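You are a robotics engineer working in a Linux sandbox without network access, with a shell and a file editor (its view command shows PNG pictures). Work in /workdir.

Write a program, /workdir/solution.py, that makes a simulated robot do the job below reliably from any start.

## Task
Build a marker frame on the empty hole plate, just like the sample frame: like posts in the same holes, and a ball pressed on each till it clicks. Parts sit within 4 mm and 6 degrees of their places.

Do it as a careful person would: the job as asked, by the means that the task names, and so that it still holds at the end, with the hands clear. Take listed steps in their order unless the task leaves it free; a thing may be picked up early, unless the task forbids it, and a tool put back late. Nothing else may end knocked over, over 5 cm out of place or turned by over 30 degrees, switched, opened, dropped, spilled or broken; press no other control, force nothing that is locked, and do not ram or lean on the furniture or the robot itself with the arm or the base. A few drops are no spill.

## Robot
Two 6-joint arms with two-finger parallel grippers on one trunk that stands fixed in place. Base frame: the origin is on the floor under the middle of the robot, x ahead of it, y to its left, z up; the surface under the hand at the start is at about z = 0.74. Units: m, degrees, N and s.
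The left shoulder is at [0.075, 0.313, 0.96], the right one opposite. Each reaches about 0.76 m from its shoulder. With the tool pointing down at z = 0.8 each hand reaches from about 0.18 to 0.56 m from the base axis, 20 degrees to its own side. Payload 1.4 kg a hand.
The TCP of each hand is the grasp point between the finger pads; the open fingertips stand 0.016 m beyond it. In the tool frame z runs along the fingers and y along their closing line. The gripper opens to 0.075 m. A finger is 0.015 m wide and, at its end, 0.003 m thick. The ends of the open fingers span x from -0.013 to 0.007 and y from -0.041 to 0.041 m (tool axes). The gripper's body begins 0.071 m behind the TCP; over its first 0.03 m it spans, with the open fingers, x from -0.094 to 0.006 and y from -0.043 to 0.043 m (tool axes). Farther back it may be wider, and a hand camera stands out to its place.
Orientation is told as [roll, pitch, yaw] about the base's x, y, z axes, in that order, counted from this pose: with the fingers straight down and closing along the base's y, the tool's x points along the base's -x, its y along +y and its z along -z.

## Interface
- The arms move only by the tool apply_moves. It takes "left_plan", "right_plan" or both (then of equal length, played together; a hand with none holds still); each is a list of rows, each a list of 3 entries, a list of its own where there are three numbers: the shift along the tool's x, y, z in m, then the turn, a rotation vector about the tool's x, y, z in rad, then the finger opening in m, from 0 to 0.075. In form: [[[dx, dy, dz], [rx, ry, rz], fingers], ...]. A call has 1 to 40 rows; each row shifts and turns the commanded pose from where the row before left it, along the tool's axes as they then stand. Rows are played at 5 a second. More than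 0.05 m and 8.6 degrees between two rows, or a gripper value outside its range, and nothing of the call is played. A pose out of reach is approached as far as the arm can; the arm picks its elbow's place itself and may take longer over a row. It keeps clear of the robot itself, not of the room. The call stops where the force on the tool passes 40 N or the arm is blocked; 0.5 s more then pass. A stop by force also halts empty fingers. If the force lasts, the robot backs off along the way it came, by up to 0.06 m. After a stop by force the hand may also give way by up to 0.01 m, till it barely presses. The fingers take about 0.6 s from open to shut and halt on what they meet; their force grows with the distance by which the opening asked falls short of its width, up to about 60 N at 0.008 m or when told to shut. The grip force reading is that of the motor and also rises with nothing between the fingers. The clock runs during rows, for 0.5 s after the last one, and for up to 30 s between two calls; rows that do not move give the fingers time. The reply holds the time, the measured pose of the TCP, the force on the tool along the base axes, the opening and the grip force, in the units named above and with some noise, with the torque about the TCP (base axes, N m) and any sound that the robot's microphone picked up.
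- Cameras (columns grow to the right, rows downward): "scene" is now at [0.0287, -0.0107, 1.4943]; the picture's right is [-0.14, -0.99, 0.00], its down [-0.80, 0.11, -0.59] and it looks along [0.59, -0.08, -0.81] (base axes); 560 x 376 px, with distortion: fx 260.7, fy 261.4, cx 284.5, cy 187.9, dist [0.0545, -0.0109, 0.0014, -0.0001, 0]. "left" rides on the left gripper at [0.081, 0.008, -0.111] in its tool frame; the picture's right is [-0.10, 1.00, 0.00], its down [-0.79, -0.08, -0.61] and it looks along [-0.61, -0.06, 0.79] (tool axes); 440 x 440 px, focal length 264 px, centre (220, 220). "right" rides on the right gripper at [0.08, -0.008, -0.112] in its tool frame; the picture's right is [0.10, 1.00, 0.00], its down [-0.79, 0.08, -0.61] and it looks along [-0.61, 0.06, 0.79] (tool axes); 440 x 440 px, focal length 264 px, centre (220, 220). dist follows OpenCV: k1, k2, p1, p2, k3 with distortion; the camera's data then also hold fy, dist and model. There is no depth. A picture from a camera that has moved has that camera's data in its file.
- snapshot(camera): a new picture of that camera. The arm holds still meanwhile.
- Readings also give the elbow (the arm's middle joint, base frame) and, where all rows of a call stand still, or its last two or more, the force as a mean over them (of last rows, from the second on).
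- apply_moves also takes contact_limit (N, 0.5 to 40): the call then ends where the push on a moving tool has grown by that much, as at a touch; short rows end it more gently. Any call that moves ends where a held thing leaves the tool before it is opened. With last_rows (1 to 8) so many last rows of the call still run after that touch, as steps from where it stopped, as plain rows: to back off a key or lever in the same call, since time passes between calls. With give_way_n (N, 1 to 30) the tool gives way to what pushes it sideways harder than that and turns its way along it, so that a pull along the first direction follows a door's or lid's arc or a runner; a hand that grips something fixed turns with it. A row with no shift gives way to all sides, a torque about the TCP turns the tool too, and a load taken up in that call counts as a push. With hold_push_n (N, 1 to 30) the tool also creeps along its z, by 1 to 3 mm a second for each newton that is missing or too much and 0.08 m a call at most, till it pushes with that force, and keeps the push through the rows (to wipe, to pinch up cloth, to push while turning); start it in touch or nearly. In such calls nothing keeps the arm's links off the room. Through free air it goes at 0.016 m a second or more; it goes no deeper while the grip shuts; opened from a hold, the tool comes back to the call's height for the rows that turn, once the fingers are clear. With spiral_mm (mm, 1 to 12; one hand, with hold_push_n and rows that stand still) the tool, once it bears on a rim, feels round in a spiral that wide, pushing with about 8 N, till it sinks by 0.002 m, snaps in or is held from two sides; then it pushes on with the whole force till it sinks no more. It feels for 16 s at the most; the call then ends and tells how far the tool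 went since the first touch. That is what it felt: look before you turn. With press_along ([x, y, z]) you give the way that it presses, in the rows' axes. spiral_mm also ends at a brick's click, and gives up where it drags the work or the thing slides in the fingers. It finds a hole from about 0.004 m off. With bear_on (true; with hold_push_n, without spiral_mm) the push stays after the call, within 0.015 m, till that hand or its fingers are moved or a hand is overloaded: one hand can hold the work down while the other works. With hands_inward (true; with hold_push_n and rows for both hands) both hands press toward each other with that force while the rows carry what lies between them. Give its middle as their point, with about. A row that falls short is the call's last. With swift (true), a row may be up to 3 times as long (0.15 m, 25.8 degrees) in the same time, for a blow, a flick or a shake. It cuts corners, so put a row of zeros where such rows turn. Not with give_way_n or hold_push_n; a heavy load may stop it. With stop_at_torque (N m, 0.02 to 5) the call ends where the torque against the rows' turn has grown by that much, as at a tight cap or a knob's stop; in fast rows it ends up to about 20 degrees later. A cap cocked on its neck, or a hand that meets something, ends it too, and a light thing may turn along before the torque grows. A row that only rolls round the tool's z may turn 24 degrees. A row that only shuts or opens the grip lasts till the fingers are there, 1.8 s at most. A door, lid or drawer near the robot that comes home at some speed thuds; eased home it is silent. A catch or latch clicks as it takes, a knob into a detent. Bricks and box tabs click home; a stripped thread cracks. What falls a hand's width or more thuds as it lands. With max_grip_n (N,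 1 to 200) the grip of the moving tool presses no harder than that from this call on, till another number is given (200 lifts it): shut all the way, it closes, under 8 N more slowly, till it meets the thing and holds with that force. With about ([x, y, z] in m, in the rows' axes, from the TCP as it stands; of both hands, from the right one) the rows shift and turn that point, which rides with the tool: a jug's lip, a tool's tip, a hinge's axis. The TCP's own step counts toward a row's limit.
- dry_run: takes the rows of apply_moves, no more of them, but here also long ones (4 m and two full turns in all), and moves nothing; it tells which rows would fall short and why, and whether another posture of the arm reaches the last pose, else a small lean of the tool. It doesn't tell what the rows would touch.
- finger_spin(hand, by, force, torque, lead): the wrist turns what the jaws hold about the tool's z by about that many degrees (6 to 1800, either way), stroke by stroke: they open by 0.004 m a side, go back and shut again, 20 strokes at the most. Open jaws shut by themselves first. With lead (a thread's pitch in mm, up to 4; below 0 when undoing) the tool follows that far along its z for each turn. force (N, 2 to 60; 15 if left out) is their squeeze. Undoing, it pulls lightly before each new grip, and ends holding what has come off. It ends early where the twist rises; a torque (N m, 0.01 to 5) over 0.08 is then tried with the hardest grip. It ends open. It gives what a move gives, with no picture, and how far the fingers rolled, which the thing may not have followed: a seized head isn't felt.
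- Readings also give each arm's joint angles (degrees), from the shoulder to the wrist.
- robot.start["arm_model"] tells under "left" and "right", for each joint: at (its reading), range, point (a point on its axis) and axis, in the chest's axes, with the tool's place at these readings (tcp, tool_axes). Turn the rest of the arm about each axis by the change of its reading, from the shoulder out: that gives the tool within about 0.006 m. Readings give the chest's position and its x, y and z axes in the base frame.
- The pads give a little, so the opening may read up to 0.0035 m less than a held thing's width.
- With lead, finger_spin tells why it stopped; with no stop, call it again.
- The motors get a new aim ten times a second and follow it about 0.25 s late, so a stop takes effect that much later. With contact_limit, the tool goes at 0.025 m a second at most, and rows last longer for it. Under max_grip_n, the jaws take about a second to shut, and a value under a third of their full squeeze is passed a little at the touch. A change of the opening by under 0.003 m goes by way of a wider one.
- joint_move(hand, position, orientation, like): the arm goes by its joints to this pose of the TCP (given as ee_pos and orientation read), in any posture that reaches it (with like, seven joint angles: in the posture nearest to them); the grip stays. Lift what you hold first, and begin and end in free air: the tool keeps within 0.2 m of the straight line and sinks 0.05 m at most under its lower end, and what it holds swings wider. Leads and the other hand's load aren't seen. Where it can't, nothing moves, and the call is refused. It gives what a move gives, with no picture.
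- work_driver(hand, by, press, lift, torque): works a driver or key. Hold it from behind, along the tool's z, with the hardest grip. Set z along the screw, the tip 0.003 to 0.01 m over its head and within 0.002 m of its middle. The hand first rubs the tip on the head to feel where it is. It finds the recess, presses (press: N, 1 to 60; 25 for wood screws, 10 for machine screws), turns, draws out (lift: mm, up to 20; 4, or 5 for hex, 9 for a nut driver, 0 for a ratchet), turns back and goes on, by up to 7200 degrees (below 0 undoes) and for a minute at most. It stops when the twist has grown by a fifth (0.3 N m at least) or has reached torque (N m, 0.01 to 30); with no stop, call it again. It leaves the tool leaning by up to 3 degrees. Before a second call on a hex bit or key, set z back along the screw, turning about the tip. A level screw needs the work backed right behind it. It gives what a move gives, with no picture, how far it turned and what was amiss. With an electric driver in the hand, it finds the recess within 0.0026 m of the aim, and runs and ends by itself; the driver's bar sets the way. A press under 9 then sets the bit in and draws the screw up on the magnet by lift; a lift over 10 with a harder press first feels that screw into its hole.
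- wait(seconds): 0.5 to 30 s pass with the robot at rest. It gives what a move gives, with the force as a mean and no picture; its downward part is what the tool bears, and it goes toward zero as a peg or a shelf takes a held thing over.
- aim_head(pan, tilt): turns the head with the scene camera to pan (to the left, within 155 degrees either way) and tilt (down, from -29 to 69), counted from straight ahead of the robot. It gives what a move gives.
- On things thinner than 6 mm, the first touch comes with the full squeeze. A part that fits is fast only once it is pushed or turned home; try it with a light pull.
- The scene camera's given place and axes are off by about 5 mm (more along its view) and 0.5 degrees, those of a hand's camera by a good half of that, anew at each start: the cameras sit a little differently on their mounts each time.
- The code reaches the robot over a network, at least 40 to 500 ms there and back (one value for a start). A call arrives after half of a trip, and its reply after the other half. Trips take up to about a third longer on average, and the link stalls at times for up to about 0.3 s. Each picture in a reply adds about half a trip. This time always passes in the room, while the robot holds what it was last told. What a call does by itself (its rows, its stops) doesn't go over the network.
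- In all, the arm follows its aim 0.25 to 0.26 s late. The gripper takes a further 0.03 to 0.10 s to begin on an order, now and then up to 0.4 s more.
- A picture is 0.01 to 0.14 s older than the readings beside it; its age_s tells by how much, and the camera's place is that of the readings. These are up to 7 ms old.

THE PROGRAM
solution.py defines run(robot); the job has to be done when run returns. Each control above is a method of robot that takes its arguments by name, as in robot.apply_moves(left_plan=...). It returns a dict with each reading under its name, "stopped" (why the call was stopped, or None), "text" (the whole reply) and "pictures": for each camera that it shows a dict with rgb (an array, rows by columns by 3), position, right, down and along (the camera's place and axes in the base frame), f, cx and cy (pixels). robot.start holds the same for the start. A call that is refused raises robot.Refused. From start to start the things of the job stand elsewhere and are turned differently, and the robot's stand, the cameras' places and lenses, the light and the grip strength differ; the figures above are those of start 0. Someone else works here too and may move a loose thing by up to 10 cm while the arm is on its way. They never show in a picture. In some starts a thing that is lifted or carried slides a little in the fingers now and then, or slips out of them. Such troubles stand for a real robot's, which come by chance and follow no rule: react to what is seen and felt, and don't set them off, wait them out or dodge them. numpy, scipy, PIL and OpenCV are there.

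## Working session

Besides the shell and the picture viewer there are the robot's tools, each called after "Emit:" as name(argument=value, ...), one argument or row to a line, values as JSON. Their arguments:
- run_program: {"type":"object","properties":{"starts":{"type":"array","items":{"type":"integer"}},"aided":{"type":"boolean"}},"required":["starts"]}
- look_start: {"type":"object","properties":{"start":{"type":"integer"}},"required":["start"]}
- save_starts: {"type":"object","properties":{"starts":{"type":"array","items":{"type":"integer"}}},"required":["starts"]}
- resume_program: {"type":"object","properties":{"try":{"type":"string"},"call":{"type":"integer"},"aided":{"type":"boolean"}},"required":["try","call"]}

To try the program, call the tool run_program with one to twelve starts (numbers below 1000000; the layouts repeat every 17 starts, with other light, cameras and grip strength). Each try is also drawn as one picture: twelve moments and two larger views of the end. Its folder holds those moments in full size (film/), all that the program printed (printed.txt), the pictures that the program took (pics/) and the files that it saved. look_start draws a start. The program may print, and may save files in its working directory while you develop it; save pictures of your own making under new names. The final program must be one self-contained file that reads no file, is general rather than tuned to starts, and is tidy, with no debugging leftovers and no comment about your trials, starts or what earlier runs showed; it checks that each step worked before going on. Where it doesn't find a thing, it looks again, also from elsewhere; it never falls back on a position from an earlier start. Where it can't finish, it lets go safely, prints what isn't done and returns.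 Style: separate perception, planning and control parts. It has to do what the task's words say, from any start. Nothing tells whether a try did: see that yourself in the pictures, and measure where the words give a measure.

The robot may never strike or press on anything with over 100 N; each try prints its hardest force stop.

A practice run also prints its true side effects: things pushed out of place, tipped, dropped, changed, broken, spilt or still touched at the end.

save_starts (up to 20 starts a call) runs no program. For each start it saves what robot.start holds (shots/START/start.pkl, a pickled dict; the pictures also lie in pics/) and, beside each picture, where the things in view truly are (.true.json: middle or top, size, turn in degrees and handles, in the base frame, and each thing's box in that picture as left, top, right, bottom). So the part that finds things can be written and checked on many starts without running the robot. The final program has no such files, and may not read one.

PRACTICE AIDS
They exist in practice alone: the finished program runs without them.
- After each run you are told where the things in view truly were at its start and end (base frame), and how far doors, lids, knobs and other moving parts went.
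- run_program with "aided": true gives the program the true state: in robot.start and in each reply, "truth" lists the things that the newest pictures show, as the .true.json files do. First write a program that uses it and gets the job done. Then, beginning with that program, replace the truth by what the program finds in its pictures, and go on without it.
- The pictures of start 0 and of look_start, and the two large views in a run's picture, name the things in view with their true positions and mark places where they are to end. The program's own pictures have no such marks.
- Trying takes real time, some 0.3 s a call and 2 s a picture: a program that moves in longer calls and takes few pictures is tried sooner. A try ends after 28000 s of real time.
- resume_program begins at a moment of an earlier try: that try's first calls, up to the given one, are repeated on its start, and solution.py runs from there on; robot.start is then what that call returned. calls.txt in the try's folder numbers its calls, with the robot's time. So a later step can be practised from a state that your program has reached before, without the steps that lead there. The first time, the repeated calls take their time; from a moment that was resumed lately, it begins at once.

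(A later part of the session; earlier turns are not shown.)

View /workdir/dev/v/m.png

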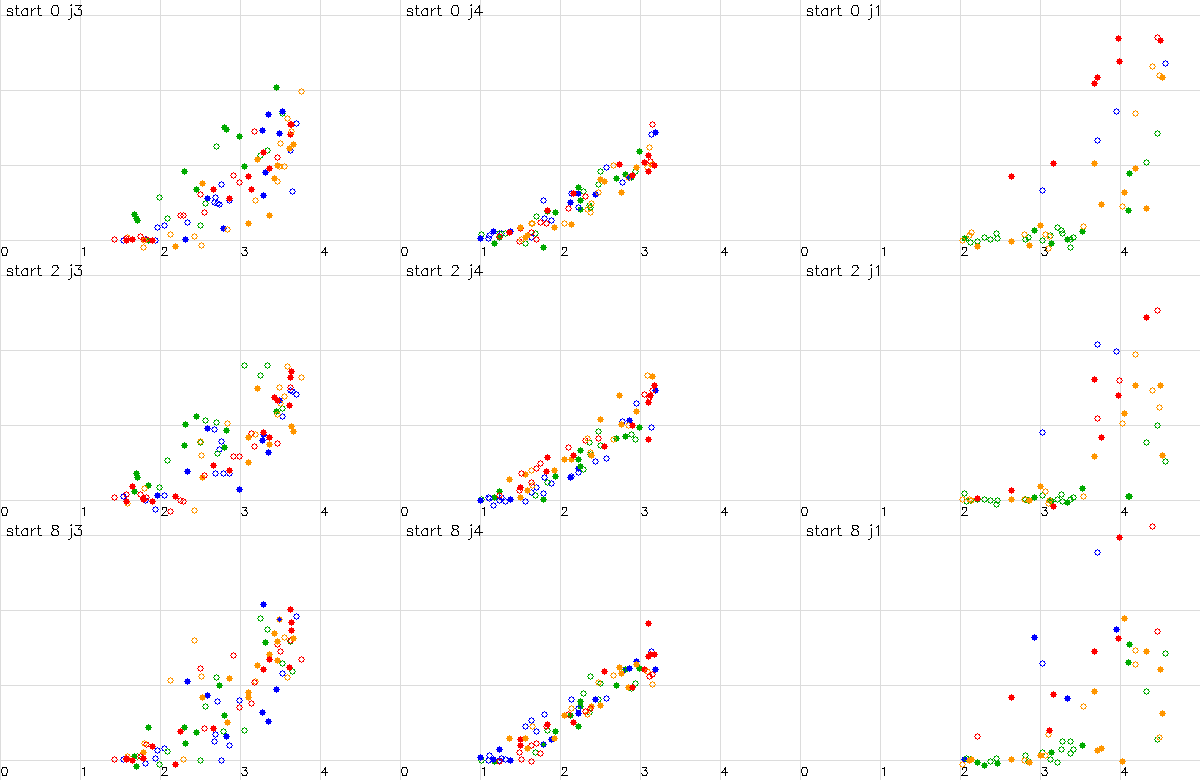

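```bash
cd /workdir; ls; ls src dev runs; wc -l src/*.py; cat dev/build.sh; cat src/p0_head.py src/p1_kin.py
```

```text
dev
pics
runs
shots
solution.py
src
start0
dev:
__pycache__
build.sh
cal.pkl
cal_extract.py
cal_fit.py
cal_fit2.py
col.py
exp1.py
exp2.py
f010.pkl
fitfk.py
kin.py
main.py
mont.py
pnp0.py
r1.py
r2.py
r3.py
r4.py
r5.py
reach.py
rings0.py
rp.py
sheet.py
stiff.py
t_cal.py
t_plan.py
t_sample.py
t_scene.py
tips.py
v
wrap.py

runs:
002_start7
003_start0
004_start0
005_start0
005_start13
005_start2
005_start8
006_start0
007_start0
008_start0
009_start0
010_start0
011_start0
012_start0
012_start2
012_start8

src:
p0_head.py
p1_kin.py
p2_see.py
p3_plan.py
p4_ctrl.py
p5_job.py
  244 src/p0_head.py
  134 src/p1_kin.py
  707 src/p2_see.py
  251 src/p3_plan.py
  196 src/p4_ctrl.py
  102 src/p5_job.py
 1634 total
#!/bin/bash
cd /workdir; cat src/p*.py > dev/main.py
"""Build a marker frame on the empty hole plate, like the sample frame.

The head camera tells roughly where things are.  The hand cameras measure them
exactly; the white rings of the plate also show how far each hand truly is
from where its motors say.  Every part is then picked, measured in the fingers,
lined up over its hole or stud and pressed home, and the result is looked at.

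Sections: geometry, things, kinematics, perception, planning, control, the job.
Lengths are in metres and angles in radians.
"""
from dataclasses import dataclass, field, replace
from functools import cached_property, lru_cache

import cv2
import numpy as np
from scipy.optimize import least_squares, linear_sum_assignment
from scipy.spatial.transform import Rotation

# =============================================================================
# Geometry
# =============================================================================

MM = 0.001
DEG = np.pi / 180
UP = np.array([0.0, 0.0, 1.0])
X, Y, Z = range(3)


def norm(v):
    return np.linalg.norm(v, axis=-1)


def unit(v):
    return v / np.maximum(norm(v), 1e-12)[..., None]


def dot(a, b):
    return np.sum(a * b, axis=-1)


def ramp(value, low, high):
    """0 at low, 1 at high, level beyond them."""
    return np.clip((value - low) / (high - low), 0, 1)


def angle_between(a, b):
    return np.arccos(np.clip(dot(unit(a), unit(b)), -1, 1))


def heading(angle):
    """Level unit vectors at these angles from the x axis."""
    angle = np.asarray(angle, float)
    return np.stack([np.cos(angle), np.sin(angle), np.zeros_like(angle)], -1)


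def turn(vector):
    return Rotation.from_rotvec(vector).as_matrix()


def turn_vector(matrix):
    return Rotation.from_matrix(matrix).as_rotvec()


def turn_about(axis, angle):
    """Rotation matrices about one coordinate axis, for any array of angles."""
    angle = np.asarray(angle, float)
    j, k = (axis + 1) % 3, (axis + 2) % 3
    matrix = np.zeros(angle.shape + (3, 3))
    matrix[..., axis, axis] = 1
    matrix[..., j, j] = matrix[..., k, k] = np.cos(angle)
    matrix[..., k, j] = np.sin(angle)
    matrix[..., j, k] = -np.sin(angle)
    return matrix


def turn_between(a, b):
    """The smallest rotation that takes direction a to direction b."""
    return turn(unit(np.cross(a, b)) * angle_between(a, b))


def across(axis):
    """Two unit vectors at right angles to the axis and to each other."""
    first = unit(np.cross([0.0, 1.0, 0.0] if abs(axis[Y]) < 0.9 else UP, axis))
    return first, np.cross(axis, first)


def grid_of(*ranges):
    """All combinations of the given values, one to a row."""
    return np.stack(np.meshgrid(*ranges, indexing="ij"), -1).reshape(-1, len(ranges))


def spread(reach, step):
    count = int(round(reach / step))
    return np.arange(-count, count + 1) * step


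@dataclass(frozen=True)
class Pose:
    """A rigid placement, or an array of them."""
    rot: np.ndarray
    pos: np.ndarray

    def __matmul__(self, other):
        return Pose(self.rot @ other.rot, self.place(other.pos))

    def __getitem__(self, index):
        return Pose(self.rot[index], self.pos[index])

    def place(self, points):
        return self.pos + np.einsum("...ij,...j->...i", self.rot, points)

    def place_all(self, points):
        """Every point under every pose."""
        return self.pos[..., None, :] + points @ np.swapaxes(self.rot, -1, -2)

    def inverse(self):
        back = np.swapaxes(self.rot, -1, -2)
        return Pose(back, -np.einsum("...ij,...j->...i", back, self.pos))

    def shifted(self, shift):
        pos = self.pos + shift
        return Pose(np.broadcast_to(self.rot, pos.shape + (3,)), pos)

    def turned(self, rot, about):
        return Pose(rot @ self.rot, about + rot @ (self.pos - about))

    @property
    def yaw(self):
        return np.arctan2(self.rot[..., Y, X], self.rot[..., X, X])


def level_pose(x, y, z, yaw):
    return Pose(turn_about(Z, yaw), np.stack(np.broadcast_arrays(x, y, z), -1).astype(float))


# =============================================================================
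# Things
# =============================================================================

TABLE_Z = 0.74
PLATE_Z = TABLE_Z + 20 * MM
WORK_AREA = np.array([[0.21, -0.53], [0.93, 0.53]])

# The plate's frame lies on its top, amid the holes, x along the lettered side.
HOLES = np.array([[(i - 1.5) * 0.05, (j - 1) * 0.05, 0] for j in range(3) for i in range(4)])
HOLE_NAMES = [letter + digit for digit in "123" for letter in "ABCD"]
RING_RADIUS = 7.28 * MM
PLATE_MIDDLE = np.array([-5, -4, 0]) * MM
PLATE_HALF = np.array([101, 76]) * MM
CORNER_MARK = np.array([-96.5, -72, 0]) * MM
HOLDER_HALF = np.array([64, 47]) * MM
HOLDER_HEIGHTS = (12 * MM, 20 * MM)

STUD_LENGTH, STUD_RADIUS = 9 * MM, 2.5 * MM
SOCKET_RADIUS = 7 * MM


@dataclass(frozen=True)
class Kind:
    """A sort of part.  Its origin is a post's shoulder or a ball's middle."""
    name: str
    colour: str
    radius: float
    body: float      # length of the coloured body above the origin
    below: float     # from the origin down to the foot's or socket's end
    stroke: float    # how far it travels from first entering to being home

    @property
    def above(self):
        return self.body + STUD_LENGTH if self.body else self.radius


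BALL = Kind("ball", "pale", 12 * MM, 0.0, 20 * MM, STUD_LENGTH)
POSTS = tuple(Kind(name + " post", colour, 6.5 * MM, body * MM, 15 * MM, 15 * MM)
              for name, colour, body in
              (("short", "red", 26), ("medium", "yellow", 44), ("long", "blue", 62)))
LYING_BALL_TILT = 73 * DEG


@dataclass(frozen=True, eq=False)
class Part:
    kind: Kind
    origin: np.ndarray
    axis: np.ndarray = field(default_factory=UP.copy)

    def at(self, height):
        return self.origin + height * self.axis

    def moved(self, pose):
        return Part(self.kind, pose.place(self.origin), pose.rot @ self.axis)

    @property
    def middle(self):
        return self.at(self.kind.body / 2)

    @property
    def tip(self):
        """The end that goes first into the hole or onto the stud."""
        return self.at(-self.kind.below)

    @property
    def tilt(self):
        return angle_between(self.axis, UP)

    @property
    def upright(self):
        return self.tilt < 20 * DEG


def seated(kind, plate, hole, post_kind=None):
    """A part as it sits when home: a post in the hole, or a ball on that post."""
    height = post_kind.body + BALL.below if kind is BALL else 0.0
    return Part(kind, HOLES[hole] + height * UP).moved(plate)


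def covers(pose, half, points, margin=0.0):
    """Whether points lie over the rectangle of this half size about the pose."""
    local = pose.inverse().place(points)
    return np.all(np.abs(local[..., :2]) < half + margin, axis=-1)


def plate_middle(plate):
    return Pose(plate.rot, plate.place(PLATE_MIDDLE))


# The fingers in the tool frame: wedges with one edge along z.
FINGER_TIP = np.array([4.5, 1.5, 16.0]) * MM   # y counts from the inner face
FINGER_NEAR_X = 7 * MM
FINGER_Z = np.array([-70, -48, -6, 8, 16]) * MM
FINGER_FAR_X = np.array([-76, -54, -17, -7, 1]) * MM
FINGER_THICKNESS = np.array([24, 22.5, 6.5, 4, 3]) * MM
FULL_OPENING = 75 * MM


def inside_hand(points, opening, margin):
    """Whether points of the tool frame lie in the fingers or the gripper's body."""
    x, y, z = points[..., X], np.abs(points[..., Y]) - opening / 2, points[..., Z]
    finger = ((z < FINGER_Z[-1] + margin) & (y > -margin)
              & (y < np.interp(z, FINGER_Z, FINGER_THICKNESS) + margin)
              & (x > np.interp(z, FINGER_Z, FINGER_FAR_X) - margin))
    body = (z < -58 * MM) & (np.abs(points[..., Y]) < max(opening / 2 + 28 * MM, 48 * MM))
    return (finger | body) & (x < FINGER_NEAR_X + margin) & (x > -0.1)


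# =============================================================================
# Kinematics
# =============================================================================

SIDES = {"left": 1, "right": -1}
TOOL_DOWN = np.diag([-1.0, 1.0, -1.0])
SHOULDER = np.array([0.06, 0.3, 0.9593])
SHOULDER_OFFSET, UPPER_ARM, WRIST = 0.02, 0.264, 0.0742
FOREARM, FOREARM_BEND = np.hypot(0.245, 0.06), np.arctan2(0.06, 0.245)
WRIST_TO_TCP = np.array([0.044, 0.0, 0.1657])
JOINT_RANGE = np.array([[-100, -25, 34, -80, 12, -110], [110, 100, 166, 82, 168, 110]]) * DEG


def tool_rotation(tilt, yaw):
    """Fingers closing level, leaning by tilt so that they point along yaw."""
    return turn_about(Z, yaw) @ turn_about(Y, -np.asarray(tilt)) @ TOOL_DOWN


def shoulder_of(side):
    return SHOULDER * [1, side, 1]


def bearing(side, point):
    """Direction of a point as seen from the shoulder."""
    offset = point - shoulder_of(side)
    return np.arctan2(offset[..., Y], offset[..., X])


def forward(q, side):
    """Tool pose for joint angles (the wrist's yaw reads 90 degrees when straight)."""
    upper = q[..., 1]
    fore = upper + q[..., 2] - FOREARM_BEND
    pitch = q[..., 1:4].sum(-1)
    out = (SHOULDER_OFFSET + UPPER_ARM * np.sin(upper) + FOREARM * np.sin(fore)
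           + WRIST * np.sin(pitch))
    high = UPPER_ARM * np.cos(upper) + FOREARM * np.cos(fore) + WRIST * np.cos(pitch)
    swing = -side * q[..., 0]
    rot = (turn_about(Z, swing) @ turn_about(Y, pitch)
           @ turn_about(X, -side * (q[..., 4] - np.pi / 2)) @ turn_about(Z, -side * q[..., 5]))
    wrist = shoulder_of(side) + heading(swing) * out[..., None] + UP * high[..., None]
    return Pose(rot, wrist + rot @ WRIST_TO_TCP)


def inverse(pose, side):
    """Joint angles for tool poses; NaN where the arm is too short."""
    wrist = pose.pos - pose.rot @ WRIST_TO_TCP - shoulder_of(side)
    swing = np.arctan2(wrist[..., Y], wrist[..., X])
    rot = turn_about(Z, -swing) @ pose.rot
    pitch = np.arctan2(rot[..., X, Z], rot[..., Z, Z]) % (2 * np.pi)
    yaw = np.arcsin(np.clip(-rot[..., Y, Z], -1, 1))
    roll = np.arctan2(rot[..., Y, X], rot[..., Y, Y])
    out = norm(wrist[..., :2]) - SHOULDER_OFFSET - WRIST * np.sin(pitch)
    high = wrist[..., Z] - WRIST * np.cos(pitch)
    cosine = (out ** 2 + high ** 2 - UPPER_ARM ** 2 - FOREARM ** 2) / (2 * UPPER_ARM * FOREARM)
    bend = np.arccos(np.where(np.abs(cosine) <= 1, cosine, np.nan))
    upper = np.arctan2(out, high) - np.arctan2(FOREARM * np.sin(bend),
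                                               UPPER_ARM + FOREARM * np.cos(bend))
    elbow = bend + FOREARM_BEND
    return np.stack([-side * swing, upper, elbow, pitch - upper - elbow,
                     np.pi / 2 - side * yaw, -side * roll], -1)


def in_range(q, slack=0.0):
    return np.all((q > JOINT_RANGE[0] - slack) & (q < JOINT_RANGE[1] + slack), axis=-1)


def jacobian(q, side, point):
    """How a point of the tool frame moves, and the tool turns, with each joint."""
    step = 1e-5
    here, there = forward(q, side), forward(q + step * np.eye(6), side)
    return np.vstack([(there.place(point) - here.place(point)).T,
                      turn_vector(there.rot @ here.rot.T).T]) / step


def blend(q, joint_doubt, pose, turn_doubt, side):
    """The joint angles that agree best with rough ones and with a reading of the tool's pose."""
    here = forward(q, side)
    doubt = np.repeat([0.08 * MM, turn_doubt], 3)
    slopes = jacobian(q, side, np.zeros(3)) / doubt[:, None]
    miss = np.concatenate([pose.pos - here.pos, turn_vector(pose.rot @ here.rot.T)]) / doubt
    return q + np.linalg.solve(slopes.T @ slopes + np.eye(6) / joint_doubt ** 2, slopes.T @ miss)


def weight_torques(q):
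    """Rough torques (N m) of the arm's own weight on its six joints."""
    upper = np.sin(q[..., 1])
    fore = np.sin(q[..., 1] + q[..., 2] - FOREARM_BEND)
    pitch, yaw = q[..., 1:4].sum(-1), q[..., 4] - np.pi / 2
    wrist = np.sin(pitch) * (0.87 + 0.62 * np.cos(yaw))
    elbow = wrist + 4.9 * fore
    none = np.zeros_like(upper)
    return np.stack([none, elbow + 8.3 * upper, elbow, wrist,
                     0.62 * np.cos(pitch) * np.sin(yaw), none], -1)


@dataclass(frozen=True)
class ArmModel:
    """How the true tool pose follows from what the motors read."""
    side: int
    values: np.ndarray

    # Joint zeros, sag per N m, the shoulder's shift and lean, the tool's shift and turn.
    SPREAD = np.concatenate([np.array([0.6, 0.6, 0.5, 2.2, 1.8, 2.0]) * DEG,
                             np.array([0.04, 0.08, 0.25, 0.25]) * DEG,
                             np.array([7, 4, 2.5]) * MM, np.array([0.4, 0.4]) * DEG,
                             np.full(3, 1.0 * MM), np.full(3, 0.25 * DEG)])

    @classmethod
    def typical(cls, side):
        values = np.zeros(len(cls.SPREAD))
        values[6:10] = np.array([0.02, 0.07, 0.35, 0.3]) * DEG
        values[13:15] = np.array([0.4 * side, -0.7]) * DEG
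        return cls(side, values)

    @cached_property
    def mount(self):
        rot, shoulder = turn([*self.values[13:15], 0]), shoulder_of(self.side)
        return Pose(rot, shoulder - rot @ shoulder + self.values[10:13])

    @cached_property
    def flange(self):
        return Pose(turn(self.values[18:21]), self.values[15:18])

    def joint_errors(self, q):
        return self.values[:6] + weight_torques(q) * np.r_[0, self.values[6:10], 0]

    def pose(self, q):
        return self.mount @ forward(q + self.joint_errors(q), self.side) @ self.flange

    def joints(self, pose):
        true = inverse(self.mount.inverse() @ pose @ self.flange.inverse(), self.side)
        return true - self.joint_errors(true - self.joint_errors(true))
```

```bash
cd /workdir; sed -n 1,420p src/p2_see.py
```

```text
# =============================================================================
# Perception: pictures
# =============================================================================

TABLE_COLOUR = np.array([0.85, 1.0, 0.86])   # under white light, green set to 1


def table_colour(rgb):
    """The table's colour in a picture, or None if too little of it shows."""
    r, g, b = np.moveaxis(rgb.astype(np.float32), -1, 0)
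    green = (g > 0.535 * (r + b)) & (g > r) & (g > b) & (g > 60)
    return np.median(rgb[green], axis=0) if green.sum() > 4000 else None


def camera_pose(picture):
    axes = np.stack([picture["right"], picture["down"], picture["along"]], 1)
    return Pose(Rotation.from_matrix(axes).as_matrix(), np.array(picture["position"], float))


def sample(image, pixels, outside=0.0):
    """Interpolated values of an image at any array of (column, row) places."""
    flat = np.nan_to_num(pixels.reshape(-1, 2), nan=-9).astype(np.float32)
    width = 1024
    padded = np.zeros((-(-max(len(flat), 1) // width) * width, 2), np.float32)
    padded[:len(flat)] = flat
    values = cv2.remap(image, padded.reshape(-1, width, 2), None, cv2.INTER_LINEAR,
                       borderMode=cv2.BORDER_CONSTANT, borderValue=(outside,) * 3)
    return values.reshape(len(padded), -1)[:len(flat)].reshape(pixels.shape[:-1] + image.shape[2:])


class View:
    """A white-balanced picture with its camera, and the hand if that is in it."""

    def __init__(self, picture, camera, table, tool=None, opening=None):
        self.camera, self.tool, self.opening = camera, tool, opening
        self.focal = np.array([picture["f"], picture.get("fy", picture["f"])])
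        self.centre = np.array([picture["cx"], picture["cy"]]) - 0.5
        self.distortion = np.array(picture.get("dist", np.zeros(5)), float)
        self.rgb = (picture["rgb"] * (TABLE_COLOUR / table)).astype(np.float32)
        self.size = np.array(self.rgb.shape[1::-1])

    @property
    def eye(self):
        return self.camera.pos

    def project(self, points):
        local = (points - self.eye) @ self.camera.rot
        flat = local[..., :2] / np.maximum(local[..., 2:], 1e-3)
        if self.distortion.any():
            k1, k2, p1, p2, k3 = self.distortion
            x, y = flat[..., 0], flat[..., 1]
            r2 = np.minimum(x * x + y * y, 4.0)
            radial = 1 + r2 * (k1 + r2 * (k2 + r2 * k3))
            flat = np.stack([x * radial + 2 * p1 * x * y + p2 * (r2 + 2 * x * x),
                             y * radial + 2 * p2 * x * y + p1 * (r2 + 2 * y * y)], -1)
        return flat * self.focal + self.centre

    def rays(self, pixels):
        flat = ((pixels - self.centre) / self.focal).reshape(-1, 1, 2)
        flat = cv2.undistortPoints(flat, np.eye(3), self.distortion).reshape(pixels.shape)
        return unit(np.concatenate([flat, np.ones_like(flat[..., :1])], -1)) @ self.camera.rot.T

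    def at_height(self, points, z):
        """Where the lines of sight through these points come to height z."""
        rays = points - self.eye
        return self.eye + rays * ((z - self.eye[Z]) / np.minimum(rays[..., Z], -1e-4))[..., None]

    def shows(self, points, margin=1.5 * MM):
        """Whether points are in the picture and not behind the hand."""
        pixels = self.project(points)
        shown = np.all((pixels > 3) & (pixels < self.size - 4), axis=-1)
        if self.tool is not None:
            to_tool = self.tool.inverse()
            eye = to_tool.place(self.eye)
            rays = to_tool.place(points) - eye
            depths = np.minimum(np.arange(0.06, 0.175, 0.0025), norm(rays)[..., None])
            along = eye + unit(rays)[..., None, :] * depths[..., None]
            shown &= ~inside_hand(along, self.opening, margin).any(-1)
        return shown

    @cached_property
    def likeness(self):
        """For each colour that matters, how much every pixel looks like it (0 to 1)."""
        r, g, b = np.moveaxis(self.rgb, -1, 0)
        light = (r + g + b) / 3
        hue = (g - b) / np.maximum(r - b, 0.05)
        warmth = (r - b) / np.maximum(light, 0.2)
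        greenness = (g - (r + b) / 2) / np.maximum(light, 0.2)
        maps = {
            "red": ramp(r - g, 0.08, 0.28) * ramp(hue, 0.42, 0.28),
            "orange": ramp(r - b, 0.4, 0.8) * ramp(hue, 0.2, 0.3) * ramp(hue, 0.65, 0.55),
            "yellow": ramp(np.minimum(r, g) - b, 0.22, 0.42) * ramp(hue, 0.48, 0.6)
            * ramp(warmth, 0.35, 0.6),
            "blue": ramp(b - r, 0.12, 0.35),
            "beige": ramp(warmth, 0.07, 0.13) * ramp(greenness, 0.1, 0.06) * ramp(light, 0.7, 0.95),
            "pale": ramp(greenness, 0.125, 0.06) * ramp(np.abs(warmth), 0.15, 0.08)
            * ramp(light, 0.45, 0.65),
            "green": ramp(greenness, 0.07, 0.12) * ramp(np.abs(warmth), 0.3, 0.15)
            * ramp(light, 0.3, 0.45),
            "dark": ramp(self.rgb.max(-1), 0.6, 0.35),
        }
        return {name: image.astype(np.float32) for name, image in maps.items()}

    @cached_property
    def contrast(self):
        """Linear colour mixes, in which an edge of that colour keeps its exact place."""
        r, g, b = np.moveaxis(self.rgb, -1, 0)
        light = (r + g + b) / 3
        return {"red": r - g, "yellow": (r + g) / 2 - b, "blue": b - r, "dark": -light,
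                "white": self.rgb.min(-1),
                "any": np.stack([light, r + b - 2 * g, 1.2 * (r - b)], -1)}


class Chart:
    """A picture redrawn on a level plane, as if seen from straight above."""

    def __init__(self, view, low, high, cell, z):
        self.low, self.cell = np.array(low[:2]), cell
        xs, ys = np.meshgrid(np.arange(low[X], high[X], cell), np.arange(low[Y], high[Y], cell))
        self.points = np.stack([xs, ys, np.full_like(xs, z)], -1)
        self.pixels = view.project(self.points)
        step = 1 if view.tool is None else 4
        shown = view.shows(self.points[::step, ::step], 3 * MM).astype(np.float32)
        self.shown = cv2.resize(shown, xs.shape[::-1], interpolation=cv2.INTER_LINEAR)

    def draw(self, image):
        return sample(image, self.pixels)

    def read(self, drawing, points):
        return sample(drawing, (points[..., :2] - self.low) / self.cell)

    def offsets(self, reach):
        """The (x, y) places of the cells of a square filter."""
        steps = spread(reach, self.cell)
        return np.stack(np.meshgrid(steps, steps), -1)


def contrast_filter(inside, outside):
    return (inside / inside.sum() - outside / outside.sum()).astype(np.float32)


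# =============================================================================
# Perception: plates, holders and clutter
# =============================================================================

def find_rectangles(chart, drawing, half, count, least):
    """Level poses (yaw up to a half turn) of the best matching rectangles."""
    offsets = chart.offsets(norm(half) + 12 * MM)
    yaws = np.arange(0, 180, 3) * DEG
    scores = []
    for yaw in yaws:
        beyond = np.max(np.abs(offsets @ turn_about(Z, yaw)[:2, :2]) - half, axis=-1)
        kernel = contrast_filter((beyond < 0) & (beyond > -20 * MM), (beyond > 0) & (beyond < 10 * MM))
        scores.append(cv2.filter2D(drawing, -1, kernel))
    best, yaw_index = np.max(scores, axis=0), np.argmax(scores, axis=0)
    found = []
    while len(found) < count and best.max() > least:
        cell = np.unravel_index(best.argmax(), best.shape)
        found.append(level_pose(*chart.points[cell], yaws[yaw_index[cell]]))
        best[norm(chart.points - chart.points[cell]) < 1.8 * half.min()] = 0
    return found


def ring_response(view, chart):
    distance = norm(chart.offsets(13 * MM))
    kernel = contrast_filter(np.abs(distance - RING_RADIUS) < 1.3 * MM,
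                             (distance < 4 * MM) | (np.abs(distance - 11.5 * MM) < 1.3 * MM))
    return cv2.filter2D(chart.draw(view.contrast["white"]), -1, kernel) * chart.shown


def search_plate(view, guess, reach, swing):
    """The level pose near the guess that best explains rings, outline and corner mark.

    Returns it with its score and, for each hole, the nearest ring and its strength.
    """
    span = reach + 0.15
    chart = Chart(view, guess.pos - span, guess.pos + span, 1.5 * MM, PLATE_Z)
    rings = ring_response(view, chart)
    rings = np.clip(rings / max(np.percentile(rings, 99.95), 0.05), 0, 1).astype(np.float32)
    soft_rings = cv2.GaussianBlur(cv2.dilate(rings, np.ones((5, 5))), (0, 0), 1.5)
    mark = cv2.GaussianBlur(chart.draw(view.likeness["orange"]), (0, 0), 3)
    dark = (chart.draw(view.likeness["dark"]) - 0.5) * chart.shown

    steps = grid_of(spread(reach, 3 * MM), spread(reach, 3 * MM), spread(swing, 1.5 * DEG))
    poses = level_pose(guess.pos[X] + steps[:, 0], guess.pos[Y] + steps[:, 1], PLATE_Z,
                       guess.yaw + steps[:, 2])
    border = np.array([[x, y, 0] for x in (-1, -0.5, 0, 0.5, 1) for y in (-1, -0.33, 0.33, 1)
                       if 1 in (abs(x), abs(y))])
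    inner = PLATE_MIDDLE + border * [*(PLATE_HALF - 6 * MM), 0]
    scores = (chart.read(soft_rings, poses.place_all(HOLES)).sum(-1)
              + 4 * chart.read(mark, poses.place(CORNER_MARK))
              + 8 * chart.read(dark, poses.place_all(inner)).mean(-1))
    pose = poses[scores.argmax()]

    around = np.pad(grid_of(*[spread(7 * MM, 0.5 * MM)] * 2), ((0, 0), (0, 1)))
    places = pose.place(HOLES)[:, None] + around
    strength = chart.read(rings, places)
    return pose, scores.max(), places[np.arange(len(HOLES)), strength.argmax(1)], strength.max(1)


def nudged(pose, change):
    return Pose(turn(change[3:]) @ pose.rot, pose.pos + change[:3])


@dataclass(frozen=True)
class PlateSight:
    """A plate as one picture shows it, with the covariance of (shift, turn)."""
    pose: Pose
    covariance: np.ndarray
    rings: int


def track_plate(view, guess):
    """Fit the plate's full pose to its white rings, from a guess a few mm off."""
    doubt = np.repeat([6 * MM, 1 * DEG], 3)
    spokes = np.tile(heading(np.arange(20) * 18 * DEG), (len(HOLES), 1))
    hole_of = np.repeat(np.arange(len(HOLES)), 20)
    on_ring = HOLES[hole_of] + spokes * RING_RADIUS
    shown = view.shows(guess.place(on_ring), 2.5 * MM)
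    change = np.zeros(6)
    for reach in (4.5 * MM, 3.2 * MM, 2.6 * MM):
        pose = nudged(guess, change * doubt)
        steps = np.linspace(-reach, reach, 25)
        profile = sample(view.contrast["white"], view.project(
            pose.place(on_ring[:, None] + spokes[:, None] * steps[:, None])))
        floor = np.maximum(profile[:, :3].min(1), profile[:, -3:].min(1))
        height = profile.max(1) - floor
        good = shown & (floor < 0.65) & (height > 0.2)
        if good.sum() < 20:
            return None
        weight = np.clip(profile - (floor + 0.4 * height)[:, None], 0, None)[good]
        ridge = on_ring[good] + spokes[good] * (weight @ steps / weight.sum(1))[:, None]
        seen = view.project(pose.place(ridge))
        tangent = view.project(pose.place(ridge + np.cross(UP, spokes[good]) * 1e-4)) - seen
        normal = unit(tangent[:, ::-1] * [1, -1])

        def misfit(values):
            pixels = view.project(nudged(guess, values * doubt).place(on_ring[good]))
            return np.concatenate([dot(pixels - seen, normal) / 0.25, values])

        fit = least_squares(misfit, change, loss="soft_l1")
        change = fit.x
    agreeing = np.bincount(hole_of[good][np.abs(fit.fun[:-6]) < 2], minlength=len(HOLES))
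    rings = int(np.sum(agreeing >= 8))
    if rings < 3 or agreeing.sum() < 0.7 * good.sum():
        return None
    covariance = np.linalg.inv(fit.jac.T @ fit.jac) * np.outer(doubt, doubt)
    return PlateSight(nudged(guess, change * doubt), covariance, rings)


def locate_plate(view, guess, reach):
    """The plate's pose in a hand camera's picture, when the guess may be far off."""
    pose, score, rings, strength = search_plate(view, guess, reach, 9 * DEG)
    clear = strength > 0.35
    if clear.sum() < 4 or score < 5:
        return None
    doubt = np.repeat([15 * MM, 4 * DEG], 3)
    seen = view.project(rings[clear])

    def misfit(values):
        pixels = view.project(nudged(pose, values * doubt).place(HOLES[clear]))
        return np.concatenate([(pixels - seen).ravel() / 0.7, values])

    change = least_squares(misfit, np.zeros(6), loss="soft_l1").x
    return track_plate(view, nudged(pose, change * doubt))


def find_plates(view):
    """Rough poses of the hole plates in the head camera's picture, the clearest first."""
    chart = Chart(view, *WORK_AREA, 4 * MM, (TABLE_Z + PLATE_Z) / 2)
    found = []
    for middle in find_rectangles(chart, chart.draw(view.likeness["dark"]), PLATE_HALF, 4, 0.35):
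        tries = []
        for yaw in (middle.yaw, middle.yaw + np.pi):
            pos = middle.pos - turn_about(Z, yaw) @ PLATE_MIDDLE
            tries.append(search_plate(view, level_pose(*pos, yaw), 12 * MM, 6 * DEG)[:2])
        found.append(max(tries, key=lambda result: result[1]))
    return [pose for pose, score in sorted(found, key=lambda result: -result[1]) if score > 8][:2]


def find_holders(view):
    chart = Chart(view, *WORK_AREA, 3 * MM, TABLE_Z + 12 * MM)
    return find_rectangles(chart, chart.draw(view.likeness["beige"]), HOLDER_HALF, 2, 0.45)


def find_bulky_things(view):
    """Large coloured patches, as (pose of the highest that their top may be, half size)."""
    chart = Chart(view, WORK_AREA[0], WORK_AREA[1] + [0.3, 0.4], 3 * MM, TABLE_Z)
    found = []
    for colour in ("red", "yellow", "blue"):
        mask = (chart.draw(view.likeness[colour]) > 0.2).astype(np.uint8)
        mask = cv2.morphologyEx(mask, cv2.MORPH_CLOSE, np.ones((5, 5)))
        mask = cv2.morphologyEx(mask, cv2.MORPH_OPEN, np.ones((9, 9)))
        for contour in cv2.findContours(mask, cv2.RETR_EXTERNAL, cv2.CHAIN_APPROX_SIMPLE)[0]:
            middle, size, angle = cv2.minAreaRect(contour)
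            half = np.array(size) * chart.cell / 2
            if half.prod() > (20 * MM) ** 2:
                height = np.clip(3 * half.min() - 70 * MM, 5 * MM, 0.4)
                place = chart.low + np.array(middle) * chart.cell
                found.append((level_pose(*place, TABLE_Z + height, angle * DEG), half))
    return found


# =============================================================================
# Perception: posts, balls and fingertips
# =============================================================================

BEVEL = 0.4 * MM        # how much its rounded rims shorten a post's outline
COLOUR_FRINGE = 0.7     # pixels by which colour fades out inside an outline


def silhouette_scores(view, kind, middles, axes, likeness):
    """For many placements of a part: its colour within the outline, less that round it."""
    rays = unit(middles - view.eye)
    slant = dot(axes, rays)[:, None]
    lengthwise = unit(axes - rays * slant + 1e-6)
    crosswise = np.cross(rays, lengthwise) * kind.radius
    if kind is BALL:
        half_length = kind.radius
        circle = heading(np.arange(10) * 36 * DEG)[:, :2]
        inside, outside = np.vstack([0.3 * circle[::2], 0.75 * circle]), 1.35 * circle
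    else:
        half_length = kind.body / 2 * np.sqrt(1 - slant ** 2) + kind.radius * np.abs(slant)
        inside = grid_of(np.linspace(-0.8, 0.8, 6), [-0.55, 0, 0.55])
        outside = np.vstack([grid_of([-0.5, 0, 0.5], [-1.6, 1.6]), grid_of([-1.25, 1.25], [-0.4, 0.4])])

    def mean_at(pattern):
        points = (middles[:, None] + (lengthwise * half_length)[:, None] * pattern[:, :1]
                  + crosswise[:, None] * pattern[:, 1:])
        return sample(likeness, view.project(points)).mean(1)

    return mean_at(inside) - 0.6 * mean_at(outside)


def spot_part(view, kind, seed, reach, step, support, likeness):
    """The best scoring way for a part to stand or lie near the line of sight through seed."""
    if kind is BALL:
        ways = [(UP, BALL.below)]
    else:
        ways = [(UP, None)] + [(axis, kind.radius) for axis in heading(np.arange(0, 180, 12) * DEG)]
    shifts = np.pad(grid_of(*[spread(reach, step)] * 2), ((0, 0), (0, 1)))
    best = (-1.0, None)
    for axis, lift in ways:
        z = support(kind, view.at_height(seed, PLATE_Z + kind.body / 2))
        z = max(z, TABLE_Z + kind.below) + kind.body / 2 if lift is None else z + lift
        middles = view.at_height(seed, z) + shifts
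        scores = silhouette_scores(view, kind, middles, np.broadcast_to(axis, middles.shape), likeness)
        score = scores.max() + (0.1 if axis is UP and kind is not BALL else 0.0)
        if score > best[0]:
            best = (score, Part(kind, middles[scores.argmax()] - axis * kind.body / 2, axis))
    return best


def paint_out(view, likeness, part, grow):
    """Remove a part's outline from a colour map, so that it is not found again."""
    ends = view.project(np.array([part.origin, part.at(part.kind.body)]))
    depth = dot(part.middle - view.eye, view.camera.rot[:, Z])
    width = 2 * part.kind.radius * view.focal[0] / max(depth, 0.05) + 2 * grow
    start, end = (tuple(int(v) for v in np.clip(np.round(16 * p), -1e5, 1e5)) for p in ends)
    cv2.line(likeness, start, end, 0.0, int(np.ceil(width)), cv2.LINE_8, 4)


def spot_parts(view, kind, area, support, known=()):
    """All parts of a kind over a rectangle of the table, other than those known."""
    likeness = view.likeness[kind.colour].copy()
    for part in known:
        if part.kind is kind:
            paint_out(view, likeness, part, 1.5)
    chart = Chart(view, *area, 2 * MM, PLATE_Z + kind.body / 2)
    blur = 0.6 * kind.radius / chart.cell
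    untried = chart.shown.copy()
    found = []
    for _ in range(40):
        drawing = chart.draw(likeness)
        blobs = (cv2.GaussianBlur(drawing, (0, 0), blur)
                 - cv2.GaussianBlur(drawing, (0, 0), 3 * blur)) * untried
        if blobs.max() < 0.17:
            break
        seed = chart.points[np.unravel_index(blobs.argmax(), blobs.shape)]
        score, part = spot_part(view, kind, seed, 8 * MM + kind.body / 2, 1.5 * MM, support, likeness)
        untried[norm(chart.points - seed) < 2 * kind.radius] = 0
        if score > 0.45:
            found.append((score, part))
            paint_out(view, likeness, part, 1.5)
    return found


def arc(centre, radius, toward, sideways, angles):
    """Points and tangents of a circle, the angles counted from the direction toward."""
    cos, sin = np.cos(angles)[:, None], np.sin(angles)[:, None]
    return centre + radius * (cos * toward + sin * sideways), cos * sideways - sin * toward


def cylinder_outline(eye, part, low, high, radius):
    """The two sides of a cylinder on the part's axis, and a maker of arcs round it."""
    offset = eye - part.origin
    level = offset - dot(offset, part.axis) * part.axis
    toward = unit(level + 1e-9)
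    sideways = np.cross(part.axis, toward)
    edge = np.arccos(min(radius / norm(level), 0.9))
    heights = np.linspace(low + 2 * MM, high - 2 * MM, 4 + int((high - low) / (8 * MM)))
    feet = arc(part.origin, radius, toward, sideways, np.array([-edge, edge]))[0]
    points = (feet[:, None] + heights[:, None] * part.axis).reshape(-1, 3)

    def rim(height, far, angles, rim_radius=radius):
        return arc(part.at(height), rim_radius, -toward if far else toward, sideways,
                   np.array(angles) * DEG)

    return (points, np.broadcast_to(part.axis, points.shape)), rim


def outline(eye, part, viewpoint):
    """The edges of a part as (contrast, points, tangents, a point on their bright side).

    Which edges there are follows from viewpoint, the eye's height along the part's axis.
    """
    kind = part.kind
    whole, flanks = np.linspace(-65, 65, 11), [-70, -56, -42, 42, 56, 70]
    if kind is BALL:
        ray = part.origin - eye
```

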